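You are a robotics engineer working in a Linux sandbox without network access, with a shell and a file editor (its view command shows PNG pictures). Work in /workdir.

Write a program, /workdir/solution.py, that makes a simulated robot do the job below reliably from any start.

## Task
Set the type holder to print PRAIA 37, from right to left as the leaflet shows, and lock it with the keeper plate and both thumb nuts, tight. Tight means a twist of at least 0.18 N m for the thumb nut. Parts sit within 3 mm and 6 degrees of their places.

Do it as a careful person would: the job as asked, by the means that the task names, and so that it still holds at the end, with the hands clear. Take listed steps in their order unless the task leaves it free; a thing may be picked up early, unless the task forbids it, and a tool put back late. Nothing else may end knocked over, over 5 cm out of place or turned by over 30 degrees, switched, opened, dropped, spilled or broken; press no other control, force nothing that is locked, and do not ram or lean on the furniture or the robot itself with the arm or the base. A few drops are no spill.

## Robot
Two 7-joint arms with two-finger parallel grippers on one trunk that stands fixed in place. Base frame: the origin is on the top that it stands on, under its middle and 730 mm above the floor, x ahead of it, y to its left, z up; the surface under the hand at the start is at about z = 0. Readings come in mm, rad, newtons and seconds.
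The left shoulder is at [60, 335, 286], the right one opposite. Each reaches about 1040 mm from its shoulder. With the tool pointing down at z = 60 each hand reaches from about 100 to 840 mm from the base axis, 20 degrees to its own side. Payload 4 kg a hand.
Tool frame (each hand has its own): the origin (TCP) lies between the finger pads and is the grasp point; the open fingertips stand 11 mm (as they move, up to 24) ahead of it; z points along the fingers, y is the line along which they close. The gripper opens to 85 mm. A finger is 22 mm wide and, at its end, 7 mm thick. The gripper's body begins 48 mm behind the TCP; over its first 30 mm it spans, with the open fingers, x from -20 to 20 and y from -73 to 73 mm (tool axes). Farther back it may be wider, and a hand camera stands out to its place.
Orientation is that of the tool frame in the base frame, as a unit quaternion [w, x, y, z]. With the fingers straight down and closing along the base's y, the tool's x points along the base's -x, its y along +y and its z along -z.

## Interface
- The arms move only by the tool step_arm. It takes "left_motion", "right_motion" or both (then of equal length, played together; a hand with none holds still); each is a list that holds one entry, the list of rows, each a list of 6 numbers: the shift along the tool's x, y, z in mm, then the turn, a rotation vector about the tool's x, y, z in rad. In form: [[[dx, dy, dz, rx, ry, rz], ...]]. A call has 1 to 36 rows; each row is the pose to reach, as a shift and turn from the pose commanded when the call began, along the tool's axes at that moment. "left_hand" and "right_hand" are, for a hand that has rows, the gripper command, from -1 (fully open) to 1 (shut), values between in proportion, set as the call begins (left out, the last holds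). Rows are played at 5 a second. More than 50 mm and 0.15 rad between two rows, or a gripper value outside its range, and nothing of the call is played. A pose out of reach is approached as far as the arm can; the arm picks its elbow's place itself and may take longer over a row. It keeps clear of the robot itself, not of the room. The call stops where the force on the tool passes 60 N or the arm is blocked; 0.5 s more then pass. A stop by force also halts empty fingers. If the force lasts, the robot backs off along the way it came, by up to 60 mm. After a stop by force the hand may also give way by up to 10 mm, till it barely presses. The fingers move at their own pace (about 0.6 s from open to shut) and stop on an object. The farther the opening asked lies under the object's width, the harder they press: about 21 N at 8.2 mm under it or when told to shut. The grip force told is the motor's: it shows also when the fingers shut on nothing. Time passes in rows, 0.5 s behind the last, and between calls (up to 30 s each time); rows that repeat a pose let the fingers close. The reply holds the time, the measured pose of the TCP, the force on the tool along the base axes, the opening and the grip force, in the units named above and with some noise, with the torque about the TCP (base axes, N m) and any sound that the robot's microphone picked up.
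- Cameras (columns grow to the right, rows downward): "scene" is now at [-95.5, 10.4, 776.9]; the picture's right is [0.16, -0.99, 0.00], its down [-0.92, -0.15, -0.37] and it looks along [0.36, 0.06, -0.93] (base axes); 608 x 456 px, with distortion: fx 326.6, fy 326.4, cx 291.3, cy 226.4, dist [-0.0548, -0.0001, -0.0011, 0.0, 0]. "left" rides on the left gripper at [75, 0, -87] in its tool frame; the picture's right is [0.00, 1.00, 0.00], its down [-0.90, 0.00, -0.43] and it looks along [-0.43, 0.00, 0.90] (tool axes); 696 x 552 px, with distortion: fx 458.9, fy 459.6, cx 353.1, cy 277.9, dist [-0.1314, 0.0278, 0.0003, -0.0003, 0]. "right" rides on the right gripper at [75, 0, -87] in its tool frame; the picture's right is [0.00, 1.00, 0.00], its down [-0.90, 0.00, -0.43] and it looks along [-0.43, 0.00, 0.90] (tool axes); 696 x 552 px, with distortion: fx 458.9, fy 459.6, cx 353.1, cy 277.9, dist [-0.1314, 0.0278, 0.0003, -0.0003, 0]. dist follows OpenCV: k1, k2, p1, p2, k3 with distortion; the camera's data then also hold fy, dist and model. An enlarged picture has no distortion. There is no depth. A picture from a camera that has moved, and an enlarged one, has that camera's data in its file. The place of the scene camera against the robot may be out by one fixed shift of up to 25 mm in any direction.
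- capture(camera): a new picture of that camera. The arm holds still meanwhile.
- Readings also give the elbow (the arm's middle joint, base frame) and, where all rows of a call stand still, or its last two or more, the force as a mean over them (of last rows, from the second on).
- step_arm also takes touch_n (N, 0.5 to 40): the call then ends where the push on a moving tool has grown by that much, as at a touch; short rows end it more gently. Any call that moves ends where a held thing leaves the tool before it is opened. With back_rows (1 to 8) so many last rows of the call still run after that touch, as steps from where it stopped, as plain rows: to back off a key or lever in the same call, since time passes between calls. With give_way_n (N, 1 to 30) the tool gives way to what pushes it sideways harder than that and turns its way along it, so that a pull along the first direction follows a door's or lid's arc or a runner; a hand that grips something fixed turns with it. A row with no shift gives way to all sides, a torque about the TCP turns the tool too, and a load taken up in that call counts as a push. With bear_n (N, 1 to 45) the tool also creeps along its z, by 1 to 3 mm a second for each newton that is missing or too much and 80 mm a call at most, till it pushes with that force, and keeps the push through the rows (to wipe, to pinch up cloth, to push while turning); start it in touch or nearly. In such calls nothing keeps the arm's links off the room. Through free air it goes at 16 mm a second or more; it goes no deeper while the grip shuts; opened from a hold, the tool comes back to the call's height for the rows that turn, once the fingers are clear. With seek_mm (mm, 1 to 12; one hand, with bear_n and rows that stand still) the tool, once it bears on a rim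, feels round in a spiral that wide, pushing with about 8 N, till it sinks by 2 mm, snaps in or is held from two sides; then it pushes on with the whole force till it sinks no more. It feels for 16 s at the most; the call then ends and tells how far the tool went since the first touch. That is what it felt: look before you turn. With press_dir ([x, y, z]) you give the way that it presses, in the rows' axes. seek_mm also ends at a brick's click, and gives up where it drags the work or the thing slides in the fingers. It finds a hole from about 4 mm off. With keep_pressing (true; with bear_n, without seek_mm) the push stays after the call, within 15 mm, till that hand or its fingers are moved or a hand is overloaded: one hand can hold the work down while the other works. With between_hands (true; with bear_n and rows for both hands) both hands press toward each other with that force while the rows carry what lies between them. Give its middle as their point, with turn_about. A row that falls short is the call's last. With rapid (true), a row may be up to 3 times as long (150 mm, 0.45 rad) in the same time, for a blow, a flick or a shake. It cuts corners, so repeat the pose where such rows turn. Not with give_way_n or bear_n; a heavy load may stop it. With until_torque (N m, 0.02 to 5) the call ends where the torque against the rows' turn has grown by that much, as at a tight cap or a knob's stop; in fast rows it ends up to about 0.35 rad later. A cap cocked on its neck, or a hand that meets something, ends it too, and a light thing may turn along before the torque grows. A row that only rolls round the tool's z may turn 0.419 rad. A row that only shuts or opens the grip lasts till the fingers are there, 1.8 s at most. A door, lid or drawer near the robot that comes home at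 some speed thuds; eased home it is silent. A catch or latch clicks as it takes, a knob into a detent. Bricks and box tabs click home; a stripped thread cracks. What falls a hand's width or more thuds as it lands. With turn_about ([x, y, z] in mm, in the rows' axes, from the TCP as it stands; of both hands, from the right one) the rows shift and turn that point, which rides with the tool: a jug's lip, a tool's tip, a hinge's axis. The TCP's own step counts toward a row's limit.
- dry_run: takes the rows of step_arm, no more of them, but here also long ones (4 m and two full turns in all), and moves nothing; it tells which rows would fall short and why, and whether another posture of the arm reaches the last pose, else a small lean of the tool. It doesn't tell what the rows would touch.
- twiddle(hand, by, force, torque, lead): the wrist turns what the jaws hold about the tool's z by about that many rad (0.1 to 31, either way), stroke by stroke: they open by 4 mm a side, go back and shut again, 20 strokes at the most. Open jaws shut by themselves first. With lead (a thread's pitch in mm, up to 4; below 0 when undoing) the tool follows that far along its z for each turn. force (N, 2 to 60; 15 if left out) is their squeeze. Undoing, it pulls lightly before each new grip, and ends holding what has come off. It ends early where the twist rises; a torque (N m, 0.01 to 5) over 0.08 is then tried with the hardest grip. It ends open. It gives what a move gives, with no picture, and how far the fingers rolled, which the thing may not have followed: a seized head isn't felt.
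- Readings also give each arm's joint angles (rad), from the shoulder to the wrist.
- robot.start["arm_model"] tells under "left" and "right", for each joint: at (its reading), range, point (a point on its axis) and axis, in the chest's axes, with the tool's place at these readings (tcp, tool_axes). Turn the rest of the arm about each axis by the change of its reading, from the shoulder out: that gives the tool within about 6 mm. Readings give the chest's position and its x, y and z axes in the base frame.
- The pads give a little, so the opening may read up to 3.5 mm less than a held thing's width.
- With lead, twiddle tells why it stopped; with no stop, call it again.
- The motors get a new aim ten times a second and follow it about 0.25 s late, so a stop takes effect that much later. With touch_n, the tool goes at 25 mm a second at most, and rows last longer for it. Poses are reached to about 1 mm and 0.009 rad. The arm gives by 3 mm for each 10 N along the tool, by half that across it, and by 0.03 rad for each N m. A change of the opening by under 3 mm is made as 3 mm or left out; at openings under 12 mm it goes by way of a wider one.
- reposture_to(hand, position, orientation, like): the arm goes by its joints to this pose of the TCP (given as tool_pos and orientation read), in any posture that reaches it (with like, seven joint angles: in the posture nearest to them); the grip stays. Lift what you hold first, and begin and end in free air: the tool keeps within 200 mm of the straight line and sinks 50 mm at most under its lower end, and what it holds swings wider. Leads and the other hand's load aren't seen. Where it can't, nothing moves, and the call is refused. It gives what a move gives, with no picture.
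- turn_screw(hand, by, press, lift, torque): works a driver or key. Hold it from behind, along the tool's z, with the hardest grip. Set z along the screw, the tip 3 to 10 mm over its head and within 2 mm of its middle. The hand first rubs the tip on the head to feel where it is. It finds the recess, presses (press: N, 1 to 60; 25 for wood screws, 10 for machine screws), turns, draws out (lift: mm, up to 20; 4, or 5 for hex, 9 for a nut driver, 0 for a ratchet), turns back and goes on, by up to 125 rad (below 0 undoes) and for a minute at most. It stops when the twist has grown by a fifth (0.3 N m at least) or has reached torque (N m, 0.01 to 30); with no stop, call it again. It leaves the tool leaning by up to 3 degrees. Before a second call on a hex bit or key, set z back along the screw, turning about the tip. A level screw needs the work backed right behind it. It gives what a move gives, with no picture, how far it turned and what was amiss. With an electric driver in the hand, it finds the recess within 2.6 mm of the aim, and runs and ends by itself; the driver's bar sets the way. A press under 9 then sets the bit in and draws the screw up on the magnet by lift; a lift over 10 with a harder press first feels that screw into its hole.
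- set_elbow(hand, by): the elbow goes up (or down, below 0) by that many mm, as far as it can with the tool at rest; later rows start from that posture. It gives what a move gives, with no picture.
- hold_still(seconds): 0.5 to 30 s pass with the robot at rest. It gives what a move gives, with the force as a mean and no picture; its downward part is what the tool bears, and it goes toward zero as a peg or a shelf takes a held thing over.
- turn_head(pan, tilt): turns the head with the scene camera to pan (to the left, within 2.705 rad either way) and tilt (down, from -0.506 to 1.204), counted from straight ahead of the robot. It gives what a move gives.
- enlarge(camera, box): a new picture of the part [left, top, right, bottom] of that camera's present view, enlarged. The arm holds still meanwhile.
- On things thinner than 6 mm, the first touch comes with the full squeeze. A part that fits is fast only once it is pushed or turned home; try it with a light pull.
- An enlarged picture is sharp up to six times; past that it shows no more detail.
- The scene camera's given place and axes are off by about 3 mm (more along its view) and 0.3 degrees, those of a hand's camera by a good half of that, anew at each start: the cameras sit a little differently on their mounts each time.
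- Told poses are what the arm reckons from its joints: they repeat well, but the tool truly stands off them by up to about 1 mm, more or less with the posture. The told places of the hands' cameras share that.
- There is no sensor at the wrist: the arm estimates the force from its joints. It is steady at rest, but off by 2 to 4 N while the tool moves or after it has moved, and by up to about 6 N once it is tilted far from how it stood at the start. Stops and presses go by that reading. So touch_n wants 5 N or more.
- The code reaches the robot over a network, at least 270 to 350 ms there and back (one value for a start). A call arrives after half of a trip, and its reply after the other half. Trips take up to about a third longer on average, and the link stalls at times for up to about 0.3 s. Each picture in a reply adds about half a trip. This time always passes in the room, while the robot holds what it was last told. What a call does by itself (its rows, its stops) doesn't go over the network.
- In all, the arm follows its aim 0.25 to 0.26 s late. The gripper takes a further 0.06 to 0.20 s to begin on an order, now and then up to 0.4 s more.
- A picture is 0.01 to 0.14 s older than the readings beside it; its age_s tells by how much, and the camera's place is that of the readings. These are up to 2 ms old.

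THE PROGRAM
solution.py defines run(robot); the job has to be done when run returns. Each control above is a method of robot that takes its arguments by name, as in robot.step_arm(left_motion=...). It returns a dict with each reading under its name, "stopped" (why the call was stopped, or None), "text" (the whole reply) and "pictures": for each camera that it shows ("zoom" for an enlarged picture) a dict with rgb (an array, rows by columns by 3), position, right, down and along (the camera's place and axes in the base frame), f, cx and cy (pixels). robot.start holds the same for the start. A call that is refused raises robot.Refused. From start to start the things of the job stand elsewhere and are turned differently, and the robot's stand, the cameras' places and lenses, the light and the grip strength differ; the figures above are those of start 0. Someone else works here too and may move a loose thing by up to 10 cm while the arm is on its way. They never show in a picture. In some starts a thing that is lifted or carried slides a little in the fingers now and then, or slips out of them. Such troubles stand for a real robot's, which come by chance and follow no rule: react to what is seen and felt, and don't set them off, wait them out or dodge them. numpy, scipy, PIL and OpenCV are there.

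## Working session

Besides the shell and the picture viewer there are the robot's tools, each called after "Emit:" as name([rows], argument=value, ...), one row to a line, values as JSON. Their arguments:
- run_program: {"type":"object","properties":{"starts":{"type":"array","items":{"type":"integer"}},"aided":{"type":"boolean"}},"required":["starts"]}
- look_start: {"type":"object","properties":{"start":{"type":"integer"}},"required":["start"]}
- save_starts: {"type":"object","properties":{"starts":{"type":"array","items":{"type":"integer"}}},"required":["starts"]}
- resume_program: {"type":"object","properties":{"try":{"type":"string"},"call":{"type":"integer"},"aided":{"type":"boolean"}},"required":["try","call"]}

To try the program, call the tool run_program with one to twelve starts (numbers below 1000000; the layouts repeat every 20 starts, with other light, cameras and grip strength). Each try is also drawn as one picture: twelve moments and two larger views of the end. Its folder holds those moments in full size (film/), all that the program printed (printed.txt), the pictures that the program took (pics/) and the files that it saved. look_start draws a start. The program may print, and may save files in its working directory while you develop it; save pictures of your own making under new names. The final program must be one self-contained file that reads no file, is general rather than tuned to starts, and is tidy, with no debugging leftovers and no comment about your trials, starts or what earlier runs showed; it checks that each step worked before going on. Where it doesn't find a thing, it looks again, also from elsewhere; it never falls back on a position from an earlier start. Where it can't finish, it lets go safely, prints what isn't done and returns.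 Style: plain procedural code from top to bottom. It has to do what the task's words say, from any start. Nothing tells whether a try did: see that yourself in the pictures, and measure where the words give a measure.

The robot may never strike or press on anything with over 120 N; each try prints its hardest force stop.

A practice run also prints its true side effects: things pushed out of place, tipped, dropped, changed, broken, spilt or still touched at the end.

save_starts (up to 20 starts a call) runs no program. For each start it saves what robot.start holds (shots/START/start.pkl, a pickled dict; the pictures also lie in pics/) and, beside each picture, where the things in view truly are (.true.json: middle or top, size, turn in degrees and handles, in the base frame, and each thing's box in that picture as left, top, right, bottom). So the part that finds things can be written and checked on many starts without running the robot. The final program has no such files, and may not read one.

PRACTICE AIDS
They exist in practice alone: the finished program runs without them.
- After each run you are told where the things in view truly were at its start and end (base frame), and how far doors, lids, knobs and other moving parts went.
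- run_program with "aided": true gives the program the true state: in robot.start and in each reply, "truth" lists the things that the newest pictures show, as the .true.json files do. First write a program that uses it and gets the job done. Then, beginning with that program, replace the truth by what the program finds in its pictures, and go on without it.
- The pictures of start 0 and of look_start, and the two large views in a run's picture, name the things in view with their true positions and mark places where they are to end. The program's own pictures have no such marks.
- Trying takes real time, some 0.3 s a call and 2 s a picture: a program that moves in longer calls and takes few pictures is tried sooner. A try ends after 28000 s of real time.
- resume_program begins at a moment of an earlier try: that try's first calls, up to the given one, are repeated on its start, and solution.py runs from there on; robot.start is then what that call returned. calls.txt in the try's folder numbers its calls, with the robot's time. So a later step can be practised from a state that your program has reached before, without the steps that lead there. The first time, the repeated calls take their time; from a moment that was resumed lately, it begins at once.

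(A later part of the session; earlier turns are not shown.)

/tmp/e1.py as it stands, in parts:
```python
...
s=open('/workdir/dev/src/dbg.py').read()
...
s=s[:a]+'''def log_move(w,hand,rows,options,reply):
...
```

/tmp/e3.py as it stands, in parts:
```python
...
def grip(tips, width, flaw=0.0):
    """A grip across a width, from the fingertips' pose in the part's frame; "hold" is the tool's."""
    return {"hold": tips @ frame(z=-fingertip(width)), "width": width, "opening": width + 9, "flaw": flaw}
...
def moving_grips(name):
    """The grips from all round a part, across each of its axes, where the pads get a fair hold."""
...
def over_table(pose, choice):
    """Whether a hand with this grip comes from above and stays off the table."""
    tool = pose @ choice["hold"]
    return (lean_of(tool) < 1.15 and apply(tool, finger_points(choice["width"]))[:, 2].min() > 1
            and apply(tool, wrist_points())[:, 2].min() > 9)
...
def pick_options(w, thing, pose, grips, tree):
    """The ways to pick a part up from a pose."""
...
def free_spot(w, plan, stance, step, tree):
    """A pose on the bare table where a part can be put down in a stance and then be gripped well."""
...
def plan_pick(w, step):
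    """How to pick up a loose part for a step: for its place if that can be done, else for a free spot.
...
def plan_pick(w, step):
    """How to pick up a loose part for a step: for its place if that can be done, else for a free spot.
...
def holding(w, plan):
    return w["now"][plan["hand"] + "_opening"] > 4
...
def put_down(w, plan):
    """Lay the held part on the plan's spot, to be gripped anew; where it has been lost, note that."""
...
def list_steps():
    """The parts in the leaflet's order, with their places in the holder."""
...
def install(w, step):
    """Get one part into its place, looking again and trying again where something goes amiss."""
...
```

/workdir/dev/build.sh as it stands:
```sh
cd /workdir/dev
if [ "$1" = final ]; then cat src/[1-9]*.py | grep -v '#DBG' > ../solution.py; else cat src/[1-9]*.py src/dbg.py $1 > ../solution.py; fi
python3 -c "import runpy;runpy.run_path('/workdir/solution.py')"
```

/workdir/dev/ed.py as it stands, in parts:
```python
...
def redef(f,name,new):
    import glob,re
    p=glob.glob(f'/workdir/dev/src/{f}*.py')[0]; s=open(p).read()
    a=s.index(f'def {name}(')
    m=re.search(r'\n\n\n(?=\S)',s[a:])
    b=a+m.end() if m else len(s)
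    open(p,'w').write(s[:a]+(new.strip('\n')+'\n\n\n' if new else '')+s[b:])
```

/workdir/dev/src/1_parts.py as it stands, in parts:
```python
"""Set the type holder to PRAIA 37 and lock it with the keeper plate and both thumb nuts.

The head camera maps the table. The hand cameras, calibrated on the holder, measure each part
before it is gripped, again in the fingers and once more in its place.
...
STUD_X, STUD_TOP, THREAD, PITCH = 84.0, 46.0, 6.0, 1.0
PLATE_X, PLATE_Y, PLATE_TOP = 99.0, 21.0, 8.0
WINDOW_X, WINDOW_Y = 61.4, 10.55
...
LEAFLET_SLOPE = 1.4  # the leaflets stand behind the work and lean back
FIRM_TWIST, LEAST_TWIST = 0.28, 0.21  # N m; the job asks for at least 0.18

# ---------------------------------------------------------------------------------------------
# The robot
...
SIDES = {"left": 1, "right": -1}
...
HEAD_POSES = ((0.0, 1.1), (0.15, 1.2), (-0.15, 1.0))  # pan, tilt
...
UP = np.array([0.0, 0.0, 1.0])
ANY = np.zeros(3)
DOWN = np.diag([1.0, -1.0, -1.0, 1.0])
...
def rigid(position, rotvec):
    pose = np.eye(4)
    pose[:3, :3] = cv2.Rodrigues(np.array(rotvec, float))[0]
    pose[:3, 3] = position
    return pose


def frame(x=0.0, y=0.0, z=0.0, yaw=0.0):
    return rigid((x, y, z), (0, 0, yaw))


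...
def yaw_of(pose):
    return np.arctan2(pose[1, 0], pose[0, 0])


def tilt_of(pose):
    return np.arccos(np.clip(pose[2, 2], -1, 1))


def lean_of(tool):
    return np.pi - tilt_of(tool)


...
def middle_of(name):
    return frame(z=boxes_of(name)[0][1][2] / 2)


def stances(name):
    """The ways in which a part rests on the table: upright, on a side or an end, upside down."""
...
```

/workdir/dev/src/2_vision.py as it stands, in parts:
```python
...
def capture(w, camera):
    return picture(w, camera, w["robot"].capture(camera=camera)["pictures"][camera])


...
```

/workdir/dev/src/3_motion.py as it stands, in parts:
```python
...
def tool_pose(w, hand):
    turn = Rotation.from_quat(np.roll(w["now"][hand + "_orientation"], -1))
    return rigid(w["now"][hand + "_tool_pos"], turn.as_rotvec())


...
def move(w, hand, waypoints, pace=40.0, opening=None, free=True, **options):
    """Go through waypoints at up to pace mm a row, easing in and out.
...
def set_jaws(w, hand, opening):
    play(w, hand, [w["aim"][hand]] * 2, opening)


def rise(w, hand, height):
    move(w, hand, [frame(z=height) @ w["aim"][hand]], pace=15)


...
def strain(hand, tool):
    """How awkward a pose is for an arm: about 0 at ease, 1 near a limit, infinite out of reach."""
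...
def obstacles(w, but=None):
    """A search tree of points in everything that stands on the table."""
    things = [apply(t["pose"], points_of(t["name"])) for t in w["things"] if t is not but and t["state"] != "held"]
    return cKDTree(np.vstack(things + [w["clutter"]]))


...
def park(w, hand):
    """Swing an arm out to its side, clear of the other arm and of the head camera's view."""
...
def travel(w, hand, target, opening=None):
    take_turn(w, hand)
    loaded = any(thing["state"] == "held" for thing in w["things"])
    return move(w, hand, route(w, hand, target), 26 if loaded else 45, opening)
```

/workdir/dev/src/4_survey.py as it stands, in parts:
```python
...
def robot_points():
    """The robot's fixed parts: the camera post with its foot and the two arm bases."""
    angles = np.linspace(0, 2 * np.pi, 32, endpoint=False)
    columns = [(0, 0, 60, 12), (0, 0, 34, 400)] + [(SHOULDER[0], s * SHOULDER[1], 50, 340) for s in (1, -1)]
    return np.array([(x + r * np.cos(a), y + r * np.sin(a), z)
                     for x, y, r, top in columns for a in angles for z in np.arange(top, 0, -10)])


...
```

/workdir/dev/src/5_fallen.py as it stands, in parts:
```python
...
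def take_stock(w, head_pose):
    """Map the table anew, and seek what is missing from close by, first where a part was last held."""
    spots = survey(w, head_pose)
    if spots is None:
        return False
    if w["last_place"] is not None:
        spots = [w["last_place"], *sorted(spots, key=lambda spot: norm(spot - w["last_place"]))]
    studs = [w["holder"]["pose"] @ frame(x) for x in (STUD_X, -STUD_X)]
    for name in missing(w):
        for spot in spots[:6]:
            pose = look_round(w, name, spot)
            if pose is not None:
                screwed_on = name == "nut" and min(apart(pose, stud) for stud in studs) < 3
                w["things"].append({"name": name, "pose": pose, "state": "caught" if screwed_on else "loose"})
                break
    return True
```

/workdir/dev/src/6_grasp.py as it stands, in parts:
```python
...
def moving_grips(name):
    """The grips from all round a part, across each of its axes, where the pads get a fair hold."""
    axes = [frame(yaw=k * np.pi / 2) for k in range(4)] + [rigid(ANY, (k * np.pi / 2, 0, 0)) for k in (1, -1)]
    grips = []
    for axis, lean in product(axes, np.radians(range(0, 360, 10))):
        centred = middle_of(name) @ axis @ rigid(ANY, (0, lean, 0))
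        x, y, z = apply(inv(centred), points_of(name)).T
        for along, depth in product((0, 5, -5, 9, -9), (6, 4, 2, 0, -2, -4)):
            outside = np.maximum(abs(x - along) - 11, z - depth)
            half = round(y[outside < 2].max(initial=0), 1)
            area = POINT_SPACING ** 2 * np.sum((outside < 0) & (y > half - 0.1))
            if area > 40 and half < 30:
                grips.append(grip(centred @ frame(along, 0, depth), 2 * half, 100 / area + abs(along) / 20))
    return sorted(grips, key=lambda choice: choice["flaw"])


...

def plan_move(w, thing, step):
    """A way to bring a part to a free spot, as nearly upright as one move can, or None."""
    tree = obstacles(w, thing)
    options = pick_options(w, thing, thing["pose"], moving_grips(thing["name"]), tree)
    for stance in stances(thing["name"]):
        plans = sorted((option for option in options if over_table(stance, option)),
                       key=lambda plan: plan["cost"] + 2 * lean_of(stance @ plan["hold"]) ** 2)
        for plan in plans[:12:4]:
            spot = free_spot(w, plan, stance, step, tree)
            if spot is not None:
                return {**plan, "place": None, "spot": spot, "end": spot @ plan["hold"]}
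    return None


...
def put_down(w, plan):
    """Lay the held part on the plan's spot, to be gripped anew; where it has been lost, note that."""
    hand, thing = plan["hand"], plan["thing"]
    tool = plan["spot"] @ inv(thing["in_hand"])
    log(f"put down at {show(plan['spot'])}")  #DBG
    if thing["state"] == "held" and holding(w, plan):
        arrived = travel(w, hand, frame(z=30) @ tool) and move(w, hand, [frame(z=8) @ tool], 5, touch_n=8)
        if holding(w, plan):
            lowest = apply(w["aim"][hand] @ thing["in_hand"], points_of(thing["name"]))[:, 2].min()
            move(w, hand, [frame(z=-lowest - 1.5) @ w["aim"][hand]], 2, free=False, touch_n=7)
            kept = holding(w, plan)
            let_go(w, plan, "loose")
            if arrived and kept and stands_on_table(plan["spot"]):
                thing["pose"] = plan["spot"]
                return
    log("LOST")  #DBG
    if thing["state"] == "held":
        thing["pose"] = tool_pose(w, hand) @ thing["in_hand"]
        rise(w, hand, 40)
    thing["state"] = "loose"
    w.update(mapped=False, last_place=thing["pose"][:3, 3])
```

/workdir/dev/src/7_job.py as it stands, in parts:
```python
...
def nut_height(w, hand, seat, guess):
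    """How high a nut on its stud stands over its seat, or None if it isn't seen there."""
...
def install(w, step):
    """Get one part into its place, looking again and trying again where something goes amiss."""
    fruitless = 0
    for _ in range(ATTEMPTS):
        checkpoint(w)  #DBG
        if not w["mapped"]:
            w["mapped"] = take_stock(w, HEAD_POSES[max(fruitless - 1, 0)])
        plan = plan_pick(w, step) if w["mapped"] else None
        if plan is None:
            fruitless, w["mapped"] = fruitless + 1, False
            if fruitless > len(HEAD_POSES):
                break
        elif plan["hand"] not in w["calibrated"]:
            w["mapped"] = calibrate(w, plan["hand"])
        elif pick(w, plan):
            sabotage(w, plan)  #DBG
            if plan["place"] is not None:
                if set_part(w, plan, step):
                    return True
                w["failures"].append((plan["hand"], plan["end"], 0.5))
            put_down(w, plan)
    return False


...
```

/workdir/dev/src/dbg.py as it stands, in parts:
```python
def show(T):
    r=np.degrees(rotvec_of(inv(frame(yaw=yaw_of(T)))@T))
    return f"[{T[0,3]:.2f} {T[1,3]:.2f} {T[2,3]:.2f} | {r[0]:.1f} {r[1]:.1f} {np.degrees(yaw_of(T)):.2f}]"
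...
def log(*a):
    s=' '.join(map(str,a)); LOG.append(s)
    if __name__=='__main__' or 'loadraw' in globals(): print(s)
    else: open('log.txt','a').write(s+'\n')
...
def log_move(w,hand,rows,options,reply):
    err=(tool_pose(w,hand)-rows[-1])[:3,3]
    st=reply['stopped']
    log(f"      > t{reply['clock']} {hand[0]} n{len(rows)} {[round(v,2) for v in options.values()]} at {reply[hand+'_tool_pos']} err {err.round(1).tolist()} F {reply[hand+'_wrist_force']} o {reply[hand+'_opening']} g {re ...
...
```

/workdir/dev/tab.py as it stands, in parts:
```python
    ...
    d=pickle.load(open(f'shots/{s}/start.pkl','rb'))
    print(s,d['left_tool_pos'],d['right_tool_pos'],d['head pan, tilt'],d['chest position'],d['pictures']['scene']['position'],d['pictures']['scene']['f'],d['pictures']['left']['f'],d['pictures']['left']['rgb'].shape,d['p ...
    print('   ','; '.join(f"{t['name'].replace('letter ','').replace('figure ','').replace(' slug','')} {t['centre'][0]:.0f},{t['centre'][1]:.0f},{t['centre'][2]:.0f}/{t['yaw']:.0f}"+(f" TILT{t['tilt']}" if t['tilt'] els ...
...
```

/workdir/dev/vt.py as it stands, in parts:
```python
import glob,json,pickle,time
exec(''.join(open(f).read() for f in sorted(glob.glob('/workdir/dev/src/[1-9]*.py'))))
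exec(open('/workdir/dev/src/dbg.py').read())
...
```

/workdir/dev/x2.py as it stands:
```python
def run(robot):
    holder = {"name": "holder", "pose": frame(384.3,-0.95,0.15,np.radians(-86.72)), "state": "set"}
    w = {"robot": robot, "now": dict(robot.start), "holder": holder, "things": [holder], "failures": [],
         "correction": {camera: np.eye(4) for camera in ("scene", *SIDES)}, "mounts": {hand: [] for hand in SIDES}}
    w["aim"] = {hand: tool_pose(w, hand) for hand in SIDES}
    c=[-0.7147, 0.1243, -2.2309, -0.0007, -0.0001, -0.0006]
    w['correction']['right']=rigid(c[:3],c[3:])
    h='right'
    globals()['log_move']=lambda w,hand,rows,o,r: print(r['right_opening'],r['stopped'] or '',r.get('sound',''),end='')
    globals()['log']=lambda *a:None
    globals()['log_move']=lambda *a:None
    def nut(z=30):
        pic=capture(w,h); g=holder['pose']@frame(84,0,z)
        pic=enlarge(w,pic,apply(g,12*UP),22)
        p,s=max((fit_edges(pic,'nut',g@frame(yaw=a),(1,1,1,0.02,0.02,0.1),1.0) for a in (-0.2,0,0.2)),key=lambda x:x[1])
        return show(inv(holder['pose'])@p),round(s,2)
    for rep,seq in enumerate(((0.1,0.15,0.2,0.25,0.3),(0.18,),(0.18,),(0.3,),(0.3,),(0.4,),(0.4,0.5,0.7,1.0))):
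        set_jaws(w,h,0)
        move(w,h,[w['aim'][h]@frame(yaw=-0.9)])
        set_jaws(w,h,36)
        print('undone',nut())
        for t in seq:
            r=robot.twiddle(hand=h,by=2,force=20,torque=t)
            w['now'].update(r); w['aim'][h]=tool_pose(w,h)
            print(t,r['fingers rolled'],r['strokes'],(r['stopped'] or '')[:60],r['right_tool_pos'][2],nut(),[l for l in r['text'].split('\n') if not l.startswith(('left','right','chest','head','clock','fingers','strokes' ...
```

```bash
cd /workdir/dev; cat > /tmp/e4.py <<'E'
import sys; sys.path.insert(0,'/workdir/dev'); from ed import *
sub('1_','''FIRM_TWIST, LEAST_TWIST = 0.28, 0.21  # N m; the job asks for at least 0.18
''','''FIRM_TWIST, LEAST_TWIST = 0.28, 0.21  # N m; the job asks for at least 0.18
RUNNING_TWIST = 0.08  # N m; a nut that takes more than this before it is down sits askew
''')
redef('7_','tighten','''
def spin(w, plan, turn, twist):
    """Turn the nut between the fingers; gives how far it should have sunk and whether it resisted."""
    hand = plan["hand"]
    reply = w["robot"].twiddle(hand=hand, by=float(turn), force=20, torque=twist, lead=float(np.sign(turn) * PITCH))
    w["now"].update(reply)
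    w["aim"][hand] = tool_pose(w, hand)
    log_move(w, hand, [w["aim"][hand]], {"twiddle": turn, "t": twist, "r": reply.get("fingers rolled", 0)}, reply)  #DBG
    if reply[hand + "_opening"] < plan["opening"] - 3:
        set_jaws(w, hand, plan["opening"])
    return reply.get("fingers rolled", 0) / (2 * np.pi) * PITCH, "torque asked for" in str(reply["stopped"])


def tighten(w, plan, seat):
    """Run a nut down its thread; true once it sits on the plate and has taken the full twist."""
    hand, height, twist = plan["hand"], THREAD, FIRM_TWIST
    for _ in range(10):
        turn = max(height, 0) / PITCH * 2 * np.pi + 3
        last = turn < 19
        sunk, resisted = spin(w, plan, turn, twist) if last else spin(w, plan, 15, RUNNING_TWIST)
        if last and not resisted and height < 0.8:
            twist = LEAST_TWIST
        guess = max(height - sunk, 0)
        if resisted and guess > 3:
            spin(w, plan, -8, FIRM_TWIST)
        height = nut_height(w, hand, seat, guess)
        if height is None:
            rise(w, hand, 30)
            height = nut_height(w, hand, seat, guess)
        if height is None:
            return False
        if last and resisted and height < 1.2:
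            return True
        nut = frame(*seat[:3, 3] + height * UP, yaw_of(w["aim"][hand] @ inv(plan["hold"])))
        move(w, hand, [nut @ plan["hold"]], 4)
    return False
''')
sub('6_','''    if thing["state"] == "held" and holding(w, plan):
''','''    if plan["place"] is not None:
        rise(w, hand, 30)
    if thing["state"] == "held" and holding(w, plan):
''')
sub('6_','''        thing["pose"] = tool_pose(w, hand) @ thing["in_hand"]
        rise(w, hand, 40)
''','''        thing["pose"] = tool_pose(w, hand) @ thing["in_hand"]
''')
E
python3 /tmp/e4.py; bash build.sh
cat > t11.py <<'E'
exec(open('/workdir/dev/vt.py').read())
import zlib
w=pickle.loads(zlib.decompress(open('/workdir/runs/014_start3/ck_281.2.pkl','rb').read()))
w['failures']=[]; H=w['holder']['pose']; PL=[t for t in w['things'] if t['name']=='plate'][0]['pose']
steps={s['name']:s for s in list_steps()}
for n in ('I','A','nut','plate'): t0=time.time(); print(n,len(moving_grips(n)),sorted({g['width'] for g in moving_grips(n)}),round(time.time()-t0,1))
def run_case(n,pose,label):
    w['things']=[t for t in w['things'] if t['name']!=n or t['state']=='set']
    th=dict(name=n,pose=pose,state='loose'); w['things'].append(th); o=[]; t0=time.time()
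    for k in range(5):
        p=plan_pick(w,steps[n])
        if p is None: o.append('NONE'); break
        if p['place'] is not None: o.append('set'); break
        o.append(f"{p['hand'][0]} w{p['width']} f{p['flaw']:.1f} c{p['cost']:.1f} {np.degrees(lean_of(p['tool'])):.0f}/{np.degrees(lean_of(p['end'])):.0f}>{np.degrees(tilt_of(p['spot'])):.0f};")
        th['pose']=p['spot']
    w['things']=[t for t in w['things'] if t is not th]
    print(n,label,*o,f'{time.time()-t0:.0f}s')
rng=np.random.default_rng(1)
for n in ('I','A','nut'):
    for k in (1,3,5): run_case(n,frame(228,0,0,rng.uniform(0,6.3))@stances(n)[k],f'table{k}')
    run_case(n,H@frame(-45,0,14,np.pi/2)@stances(n)[1]@inv(middle_of(n)),'pocket')
    run_case(n,PL@frame(75,0,8,1),'on plate')
run_case('plate',H@rigid((0,-48,11),(0.55,0,0)),'leaning')
E
python3 t11.py
```

```text
I 5669 [np.float64(12.0), np.float64(20.0), np.float64(25.6), np.float64(26.0)] 0.2
A 5828 [np.float64(18.0), np.float64(20.0), np.float64(25.6), np.float64(26.0)] 0.2
nut 5372 [np.float64(16.0), np.float64(26.8)] 0.2
plate 4131 [np.float64(8.0), np.float64(42.0)] 0.3
I table1 r w25.6 f0.3 c0.3 0/0>90; r w20.0 f1.0 c2.5 40/50>0; set 2s
I table3 l w12.0 f0.9 c2.7 40/60>0; set 2s
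I table5 l w26.0 f1.6 c6.4 60/30>90; r w20.0 f1.0 c2.1 40/50>0; set 3s
I pocket l w25.6 f1.0 c5.9 0/0>90; r w20.0 f1.0 c2.9 40/50>0; set 6s
I on plate r w12.0 f0.3 c0.4 0/0>0; set 4s
A table1 r w20.0 f1.5 c6.3 60/30>0; set 1s
A table3 l w18.0 f1.1 c5.5 60/40>0; set 2s
A table5 r w26.0 f0.7 c1.9 30/60>90; l w20.0 f0.6 c3.6 60/30>0; set 5s
A pocket r w25.6 f0.8 c2.4 0/0>90; r w20.0 f0.9 c2.3 40/50>0; set 8s
A on plate r w18.0 f0.3 c0.4 0/0>0; set 4s
nut table1 r w26.8 f2.5 c8.2 60/30>0; set 2s
nut table3 l w26.8 f2.5 c8.9 60/30>0; set 2s
nut table5 r w26.8 f1.7 c3.6 30/60>90; l w26.8 f0.9 c3.9 60/30>0; set 3s
nut pocket r w16.0 f0.3 c0.9 0/0>90; r w26.8 f1.0 c1.6 30/60>0; set 9s
nut on plate r w26.8 f1.4 c1.9 0/0>0; set 5s
plate leaning NONE 0s
```

```bash
cd /workdir/dev; cat > /tmp/e5.py <<'E'
import sys; sys.path.insert(0,'/workdir/dev'); from ed import *
sub('6_','''    """The grips from all round a part, across each of its axes, where the pads get a fair hold."""
''','''    """The grips from all round a part where the pads get a fair hold; the plate is also taken by a rail."""
    if name == "plate":
        spans = ((-PLATE_Y, PLATE_Y), (-PLATE_Y, -WINDOW_Y), (WINDOW_Y, PLATE_Y))
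        return [grip(frame(along, (a + b) / 2, height, heading) @ DOWN, b - a, (abs(along) + abs(a + b)) / 30 + height / 3)
                for along, (a, b), height, heading in product((0, 12, -12, 24, -24), spans, (1.5, 3), (0, np.pi))]
''')
redef('6_','plan_move','''
def plan_move(w, thing, step):
    """A way to bring a part to a free spot, upright if one safe move can do that, or None."""
    tree = obstacles(w, thing)
    options = pick_options(w, thing, thing["pose"], moving_grips(thing["name"]), tree)
    ways = [(plan["cost"] + 2 * lean_of(stance @ plan["hold"]) ** 2 + 3.5 * tilt_of(stance), plan, stance)
            for plan, stance in product(options, stances(thing["name"])) if over_table(stance, plan)]
    for _, plan, stance in sorted(ways, key=lambda way: way[0])[:40:5]:
        spot = free_spot(w, plan, stance, step, tree)
        if spot is not None:
            return {**plan, "place": None, "spot": spot, "end": spot @ plan["hold"]}
    return None
''')
E
python3 /tmp/e5.py; python3 t11.py | tail -16
cat > x3.py <<'E'

def tr(w,name):
    r=w['robot'].capture(camera='scene')
    key={'nut':'thumb nut','plate':'keeper plate','3':'three','7':'seven'}.get(name,f'letter {name.lower()} ')
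    return [(t['centre'],t['yaw'],t['tilt']) for t in (r['truth']['things'] if isinstance(r['truth'],dict) else r['truth']) if key in t['name']]
def set_part(w,plan,step):
    if w['dropped']:
        put_down(w,{**plan,'place':None}); return True
    w['dropped']=True
    hand,th,rng=plan['hand'],plan['thing'],w['rng']; H=w['holder']['pose']
    n=th['name']
    if n=='plate': goal=H@frame(rng.uniform(-20,20),np.sign((inv(H)@th['pose'])[1,3])*rng.uniform(35,62),48,rng.uniform(-.15,.15))@frame(yaw=yaw_of(plan['place']))
    else:
        s=rng.choice([0.3,0.6,0.75,1.0]); goal=th['pose'].copy(); goal[:3,3]=(1-s)*goal[:3,3]+s*(H@frame(rng.uniform(-50,50)))[:3,3]; goal[2,3]=30+22*s
    tool=goal@inv(th['in_hand'])
    if n!='plate': tool=tool@frame(z=18)@rigid(ANY,(0,rng.uniform(0.3,0.75)*(1.3 if n=='nut' else 1),0))@frame(z=-18)
    if strain(hand,tool)>3: tool=goal@inv(th['in_hand'])
    if strain(hand,tool)<3: travel(w,hand,tool)
    set_jaws(w,hand,60); rise(w,hand,40); set_jaws(w,hand,0)
    log('DROPPED',n,show(goal),round(lean_of(tool),2))
    return False
_stock=take_stock
def take_stock(w,hp):
    for h in SIDES: park(w,h)
    if w.get('cur'): log('TRUTH',w['cur'],tr(w,w['cur']))
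    return _stock(w,hp)
def run(robot):
    w = {"robot": robot, "now": dict(robot.start), "holder": {"name": "holder", "pose": frame(), "state": "set"},
         "things": [], "clutter": robot_points(), "failures": [], "last_place": None, "mapped": False,
         "working": set(SIDES), "calibrated": set(), "mounts": {hand: [] for hand in SIDES},
         "correction": {camera: np.eye(4) for camera in ("scene", *SIDES)}}
    w["aim"] = {hand: tool_pose(w, hand) for hand in SIDES}
    w['rng']=rng=np.random.default_rng(int(abs(robot.start['left_tool_pos'][0])*10+robot.start['pictures']['scene']['f']*10))
    steps={s['name']:s for s in list_steps()}
    global HEAD_POSES; HEAD_POSES=HEAD_POSES[:1]
    names=['nut','plate',*rng.choice(list('PRI37'),2,replace=False)]; rng.shuffle(names); out=[]
    for n in map(str,names):
        w['dropped']=False; w['cur']=n
        ok=install(w,steps[n]); out.append((n,ok)); log('RESULT',n,ok)
        if not ok: break
    print(out)
    for hand in SIDES: park(w, hand)
E
bash build.sh x3.py; grep -n truth x1.py x2.py | head -3
```

```text
I table1 r w25.6 f0.3 c0.3 0/0>90; r w20.0 f1.0 c2.5 40/50>0; set 2s
I table3 l w12.0 f0.9 c2.7 40/60>0; set 2s
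I table5 r w12.0 f0.5 c1.8 40/40>100; l w12.0 f0.2 c2.1 40/60>0; set 4s
I pocket l w25.6 f1.0 c5.9 0/0>90; r w20.0 f1.0 c2.9 40/50>0; set 7s
I on plate r w12.0 f0.3 c0.4 0/0>0; set 4s
A table1 r w20.0 f1.5 c6.3 60/30>0; set 1s
A table3 l w18.0 f1.1 c5.5 60/40>0; set 3s
A table5 l w18.0 f0.3 c1.6 30/50>100; r w18.0 f0.2 c2.0 40/60>0; set 4s
A pocket r w25.6 f0.8 c2.4 0/0>90; r w20.0 f0.9 c2.3 40/50>0; set 8s
A on plate r w18.0 f0.3 c0.4 0/0>0; set 4s
nut table1 r w16.0 f0.3 c0.5 10/10>90; r w26.8 f0.9 c3.6 60/30>0; set 4s
nut table3 r w16.0 f0.3 c0.4 10/10>90; r w26.8 f1.0 c2.1 40/50>0; set 4s
nut table5 r w26.8 f1.7 c3.6 30/60>90; l w26.8 f0.9 c3.9 60/30>0; set 3s
nut pocket r w16.0 f0.3 c0.9 0/0>90; r w26.8 f1.0 c1.6 30/60>0; set 9s
nut on plate r w26.8 f1.4 c1.9 0/0>0; set 5s
plate leaning r w10.45 f2.1 c6.6 32/0>0; set 0s
```

Emit:
run_program(starts=[1,2,3,4,5,6], aided=true)

```text
start 1: the program ran to its end; ended at 585 s after 264 calls; force stops 0; side effects: none; picture: runs/015_start1/film.png
truly, at the start (base frame, mm): type holder middle [420.0, 12.0, 23.0], turned -89.0 degrees; letter p slug middle [294.0, 46.0, 12.0], turned -93.0 degrees; letter r slug middle [472.0, -250.0, 12.0], turned 130.0 degrees; letter a slug middle [441.0, 209.0, 12.0], turned 102.0 degrees; letter i slug middle [196.0, 52.0, 12.0], turned 13.0 degrees; letter a slug middle [266.0, 308.0, 12.0], turned -41.0 degrees; figure three slug middle [286.0, 210.0, 12.0], turned 154.0 degrees; figure seven slug middle [206.0, -260.0, 12.0], turned 154.0 degrees; keeper plate middle [271.0, -98.0, 4.0], turned -80.0 degrees; thumb nut middle [455.0, -147.0, 8.0], turned -13.0 degrees; thumb nut middle [355.0, -148.0, 8.0], turned 170.0 degrees; heel leaflet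 middle [629.0, -248.0, 133.0], turned -90.0 degrees; heel tip middle [360.0, -417.0, 135.0], turned -90.0 degrees; heel lift middle [360.0, -417.0, 126.0], turned -90.0 degrees; heel trim middle [360.0, -417.0, 118.0], turned -90.0 degrees; cracked heel block middle [360.0, -418.0, 101.0], turned -90.0 degrees
truly, at the end (base frame, mm): type holder middle [420.0, 12.0, 23.0], turned -89.0 degrees; letter p slug middle [292.0, 45.0, 12.0], turned -89.0 degrees; letter r slug middle [472.0, -250.0, 12.0], turned 130.0 degrees; letter a slug middle [441.0, 209.0, 12.0], turned 102.0 degrees; letter i slug middle [196.0, 52.0, 12.0], turned 13.0 degrees; letter a slug middle [266.0, 308.0, 12.0], turned -41.0 degrees; figure three slug middle [286.0, 210.0, 12.0], turned 154.0 degrees; figure seven slug middle [206.0, -260.0, 12.0], turned 154.0 degrees; keeper plate middle [325.0, 25.0, 16.0], turned -89.0 degrees; thumb nut middle [378.0, 9.0, 23.0], turned -31.0 degrees; thumb nut middle [354.0, -147.0, 8.0], turned 170.0 degrees; lasted sandal middle [361.0, -507.0, 74.0], turned -89.0 degrees; scrap tray middle [320.0, -745.0, 15.0], turned -90.0 degrees; heel tip middle [360.0, -417.0, 135.0], turned -89.0 degrees; heel lift middle [360.0, -417.0, 126.0], turned -89.0 degrees; heel trim middle [360.0, -417.0, 118.0], turned -89.0 degrees
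[('nut', True), ('plate', False)]

start 2: the program ran to its end; ended at 660 s after 389 calls; force stops 0; side effects: none; picture: runs/015_start2/film.png
truly, at the start (base frame, mm): type holder middle [323.0, -2.0, 23.0], turned 5.0 degrees; letter p slug middle [299.0, 171.0, 12.0], turned 94.0 degrees; letter r slug middle [321.0, -136.0, 12.0], turned 106.0 degrees; letter a slug middle [207.0, 128.0, 12.0], turned 91.0 degrees; letter i slug middle [248.0, -220.0, 12.0], turned 165.0 degrees; letter a slug middle [262.0, 135.0, 12.0], turned 85.0 degrees; figure three slug middle [359.0, 244.0, 12.0], turned 73.0 degrees; figure seven slug middle [385.0, -167.0, 12.0], turned 149.0 degrees; keeper plate middle [126.0, -166.0, 4.0], turned 93.0 degrees; thumb nut middle [304.0, -190.0, 8.0], turned -5.0 degrees; thumb nut middle [438.0, -288.0, 8.0], turned -83.0 degrees; heel tip middle [310.0, -467.0, 135.0], turned -90.0 degrees; heel lift middle [310.0, -468.0, 126.0], turned -90.0 degrees; heel trim middle [310.0, -468.0, 118.0], turned -90.0 degrees; cracked heel block middle [310.0, -468.0, 101.0], turned -90.0 degrees; foil die leaflet middle [554.0, 170.0, 133.0], turned -89.0 degrees
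truly, at the end (base frame, mm): type holder middle [323.0, -2.0, 23.0], turned 5.0 degrees; letter p slug middle [299.0, 171.0, 12.0], turned 94.0 degrees; letter r slug middle [146.0, 39.0, 12.0], turned 125.0 degrees; letter a slug middle [207.0, 128.0, 12.0], turned 91.0 degrees; letter i slug middle [248.0, -220.0, 12.0], turned 165.0 degrees; letter a slug middle [262.0, 135.0, 12.0], turned 85.0 degrees; figure three slug middle [359.0, 244.0, 12.0], turned 73.0 degrees; figure seven slug middle [385.0, -167.0, 12.0], turned 149.0 degrees; keeper plate middle [329.0, -99.0, 15.0], turned -175.0 degrees; thumb nut middle [304.0, -190.0, 8.0], turned -5.0 degrees; thumb nut middle [438.0, -288.0, 8.0], turned -83.0 degrees; lasted sandal middle [310.0, -558.0, 74.0], turned -90.0 degrees; heel tip middle [310.0, -467.0, 135.0], turned -90.0 degrees; heel lift middle [310.0, -468.0, 126.0], turned -90.0 degrees; heel trim middle [310.0, -468.0, 118.0], turned -90.0 degrees; cracked heel block middle [310.0, -468.0, 101.0], turned -90.0 degrees
[('R', True), ('plate', False)]

start 3: the program ran to its end; ended at 609 s after 350 calls; force stops 1, the hardest at 60 N; side effects: none; picture: runs/015_start3/film.png
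truly, at the start (base frame, mm): type holder middle [422.0, 17.0, 23.0], turned -99.0 degrees; letter p slug middle [223.0, 184.0, 12.0], turned 96.0 degrees; letter r slug middle [242.0, -315.0, 12.0], turned 58.0 degrees; letter a slug middle [127.0, 101.0, 12.0], turned 36.0 degrees; letter i slug middle [278.0, -137.0, 12.0], turned -162.0 degrees; letter a slug middle [195.0, -70.0, 12.0], turned 174.0 degrees; figure three slug middle [226.0, -147.0, 12.0], turned -128.0 degrees; figure seven slug middle [255.0, -229.0, 12.0], turned -169.0 degrees; keeper plate middle [275.0, -3.0, 4.0], turned -90.0 degrees; thumb nut middle [391.0, -229.0, 8.0], turned 90.0 degrees; thumb nut middle [457.0, -232.0, 8.0], turned -94.0 degrees; heel tip middle [360.0, -418.0, 135.0], turned -90.0 degrees; heel lift middle [360.0, -418.0, 126.0], turned -90.0 degrees; heel trim middle [360.0, -418.0, 118.0], turned -90.0 degrees; cracked heel block middle [360.0, -418.0, 101.0], turned -90.0 degrees; lasted sandal middle [360.0, -508.0, 74.0], turned -90.0 degrees
truly, at the end (base frame, mm): type holder middle [422.0, 17.0, 23.0], turned -99.0 degrees; letter p slug middle [248.0, 248.0, 12.0], turned 150.0 degrees; letter r slug middle [242.0, -315.0, 12.0], turned 58.0 degrees; letter a slug middle [127.0, 101.0, 12.0], turned 36.0 degrees; letter i slug middle [152.0, -224.0, 12.0], turned -170.0 degrees; letter a slug middle [195.0, -70.0, 12.0], turned 174.0 degrees; figure three slug middle [226.0, -147.0, 12.0], turned -128.0 degrees; figure seven slug middle [255.0, -229.0, 12.0], turned -169.0 degrees; keeper plate middle [276.0, -2.0, 4.0], turned -88.0 degrees; thumb nut middle [391.0, -229.0, 8.0], turned 90.0 degrees; thumb nut middle [484.0, -76.0, 8.0],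 turned 146.0 degrees; lasted sandal middle [360.0, -508.0, 74.0], turned -90.0 degrees; scrap tray middle [320.0, -745.0, 15.0], turned -90.0 degrees; heel tip middle [360.0, -418.0, 135.0], turned -90.0 degrees; heel lift middle [360.0, -418.0, 126.0], turned -90.0 degrees; heel trim middle [360.0, -418.0, 118.0], turned -90.0 degrees
[('I', True), ('P', True), ('nut', True), ('plate', True)]

start 4: the program ran to its end; ended at 649 s after 307 calls; force stops 0; side effects: none; picture: runs/015_start4/film.png
truly, at the start (base frame, mm): type holder middle [341.0, 41.0, 23.0], turned -90.0 degrees; letter p slug middle [201.0, 153.0, 12.0], turned 22.0 degrees; letter r slug middle [392.0, -119.0, 12.0], turned 154.0 degrees; letter a slug middle [139.0, 103.0, 12.0], turned -12.0 degrees; letter i slug middle [189.0, -155.0, 12.0], turned 75.0 degrees; letter a slug middle [186.0, 282.0, 12.0], turned 148.0 degrees; figure three slug middle [274.0, 181.0, 12.0], turned 164.0 degrees; figure seven slug middle [237.0, -189.0, 12.0], turned 137.0 degrees; keeper plate middle [217.0, 21.0, 4.0], turned -88.0 degrees; thumb nut middle [304.0, -102.0, 8.0], turned 143.0 degrees; thumb nut middle [359.0, -196.0, 8.0], turned 137.0 degrees; heel leaflet middle [579.0, -198.0, 133.0], turned -90.0 degrees; heel tip middle [310.0, -367.0, 135.0], turned -90.0 degrees; heel lift middle [310.0, -368.0, 126.0], turned -90.0 degrees; heel trim middle [310.0, -368.0, 118.0], turned -90.0 degrees; cracked heel block middle [310.0, -368.0, 101.0], turned -90.0 degrees
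truly, at the end (base frame, mm): type holder middle [341.0, 41.0, 23.0], turned -90.0 degrees; letter p slug middle [201.0, 153.0, 12.0], turned 22.0 degrees; letter r slug middle [417.0, 111.0, 12.0], turned -88.0 degrees; letter a slug middle [139.0, 103.0, 12.0], turned -12.0 degrees; letter i slug middle [189.0, -155.0, 12.0], turned 75.0 degrees; letter a slug middle [186.0, 282.0, 12.0], turned 148.0 degrees; figure three slug middle [274.0, 181.0, 12.0], turned 164.0 degrees; figure seven slug middle [237.0, -189.0, 12.0], turned 137.0 degrees; keeper plate middle [246.0, 63.0, 16.0], turned -90.0 degrees; thumb nut middle [425.0, -217.0, 8.0], turned 81.0 degrees; thumb nut middle [361.0, -197.0, 8.0], turned 138.0 degrees; scrap tray middle [270.0, -695.0, 15.0], turned -90.0 degrees; lasted sandal middle [310.0, -458.0, 74.0], turned -90.0 degrees; heel tip middle [310.0, -367.0, 135.0], turned -90.0 degrees; heeling cradle middle [310.0, -455.0, 48.0], turned -90.0 degrees; heel lift middle [310.0, -368.0, 126.0], turned -90.0 degrees
[('nut', True), ('R', True), ('plate', False)]

start 5: the program ran to its end; ended at 377 s after 204 calls; force stops 0; side effects: none; picture: runs/015_start5/film.png
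truly, at the start (base frame, mm): type holder middle [421.0, 97.0, 23.0], turned -90.0 degrees; letter p slug middle [252.0, 43.0, 12.0], turned -90.0 degrees; letter r slug middle [331.0, -56.0, 12.0], turned 85.0 degrees; letter a slug middle [324.0, 406.0, 12.0], turned -77.0 degrees; letter i slug middle [453.0, -81.0, 12.0], turned 56.0 degrees; letter a slug middle [174.0, 86.0, 12.0], turned 130.0 degrees; figure three slug middle [277.0, -6.0, 12.0], turned 17.0 degrees; figure seven slug middle [222.0, 6.0, 12.0], turned -90.0 degrees; keeper plate middle [200.0, 235.0, 4.0], turned 72.0 degrees; thumb nut middle [386.0, -54.0, 8.0], turned -176.0 degrees; thumb nut middle [313.0, -140.0, 8.0], turned -121.0 degrees; heel tip middle [360.0, -318.0, 135.0], turned -90.0 degrees; heel lift middle [360.0, -318.0, 126.0], turned -90.0 degrees; heel trim middle [360.0, -318.0, 118.0], turned -90.0 degrees; foil die leaflet middle [621.0, 302.0, 133.0], turned -91.0 degrees; cracked heel block middle [360.0, -318.0, 101.0], turned -90.0 degrees
truly, at the end (base frame, mm): type holder middle [421.0, 97.0, 23.0], turned -90.0 degrees; letter p slug middle [376.0, 50.0, 22.0], turned -179.0 degrees; letter r slug middle [185.0, -20.0, 12.0], turned 6.0 degrees; letter a slug middle [324.0, 406.0, 12.0], turned -77.0 degrees; letter i slug middle [453.0, -81.0, 12.0], turned 56.0 degrees; letter a slug middle [174.0, 86.0, 12.0], turned 130.0 degrees; figure three slug middle [277.0, -6.0, 12.0], turned 17.0 degrees; figure seven slug middle [222.0, 6.0, 12.0], turned -90.0 degrees; keeper plate middle [200.0, 235.0, 4.0], turned 72.0 degrees; thumb nut middle [386.0, -54.0, 8.0], turned -176.0 degrees; thumb nut middle [313.0, -140.0, 8.0], turned -121.0 degrees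; scrap tray middle [320.0, -645.0, 15.0], turned -90.0 degrees; lasted sandal middle [360.0, -408.0, 74.0], turned -90.0 degrees; heeling cradle middle [360.0, -405.0, 48.0], turned -90.0 degrees; heel tip middle [360.0, -318.0, 135.0], turned -90.0 degrees; heel lift middle [360.0, -318.0, 126.0], turned -90.0 degrees
[('R', True), ('P', False)]

start 6: the program ran to its end; ended at 797 s after 377 calls; force stops 0; side effects: none; picture: runs/015_start6/film.png
truly, at the start (base frame, mm): type holder middle [371.0, 47.0, 23.0], turned -90.0 degrees; letter p slug middle [161.0, 233.0, 12.0], turned -45.0 degrees; letter r slug middle [245.0, 195.0, 12.0], turned 32.0 degrees; letter a slug middle [200.0, 12.0, 12.0], turned 157.0 degrees; letter i slug middle [56.0, -68.0, 12.0], turned -35.0 degrees; letter a slug middle [255.0, -16.0, 12.0], turned 122.0 degrees; figure three slug middle [179.0, 318.0, 12.0], turned 102.0 degrees; figure seven slug middle [233.0, -186.0, 12.0], turned -148.0 degrees; keeper plate middle [135.0, 109.0, 4.0], turned -165.0 degrees; thumb nut middle [349.0, -112.0, 8.0], turned -167.0 degrees; thumb nut middle [405.0, -159.0, 8.0], turned -29.0 degrees; foil die leaflet middle [574.0, 273.0, 133.0], turned -91.0 degrees; heel leaflet middle [579.0, -198.0, 133.0], turned -90.0 degrees; figure four slug middle [350.0, 215.0, 12.0], turned -90.0 degrees; letter l slug middle [290.0, -145.0, 12.0], turned -90.0 degrees; heel tip middle [310.0, -367.0, 135.0], turned -90.0 degrees
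truly, at the end (base frame, mm): type holder middle [371.0, 47.0, 23.0], turned -90.0 degrees; letter p slug middle [161.0, 233.0, 12.0], turned -45.0 degrees; letter r slug middle [245.0, 195.0, 12.0], turned 32.0 degrees; letter a slug middle [200.0, 12.0, 12.0], turned 157.0 degrees; letter i slug middle [56.0, -68.0, 12.0], turned -35.0 degrees; letter a slug middle [251.0, -16.0, 12.0], turned 119.0 degrees; figure three slug middle [179.0, 318.0, 12.0], turned 102.0 degrees; figure seven slug middle [233.0, -186.0, 12.0], turned -148.0 degrees; keeper plate middle [284.0, 35.0, 19.0], turned -90.0 degrees; thumb nut middle [349.0, -112.0, 8.0], turned -167.0 degrees; thumb nut middle [405.0, -159.0, 8.0], turned -29.0 degrees; scrap tray middle [270.0, -695.0, 15.0], turned -90.0 degrees; lasted sandal middle [310.0, -458.0, 74.0], turned -90.0 degrees; heel tip middle [310.0, -367.0, 135.0], turned -90.0 degrees; heeling cradle middle [310.0, -455.0, 48.0], turned -90.0 degrees; heel lift middle [310.0, -368.0, 126.0], turned -90.0 degrees
[('plate', False)]
```

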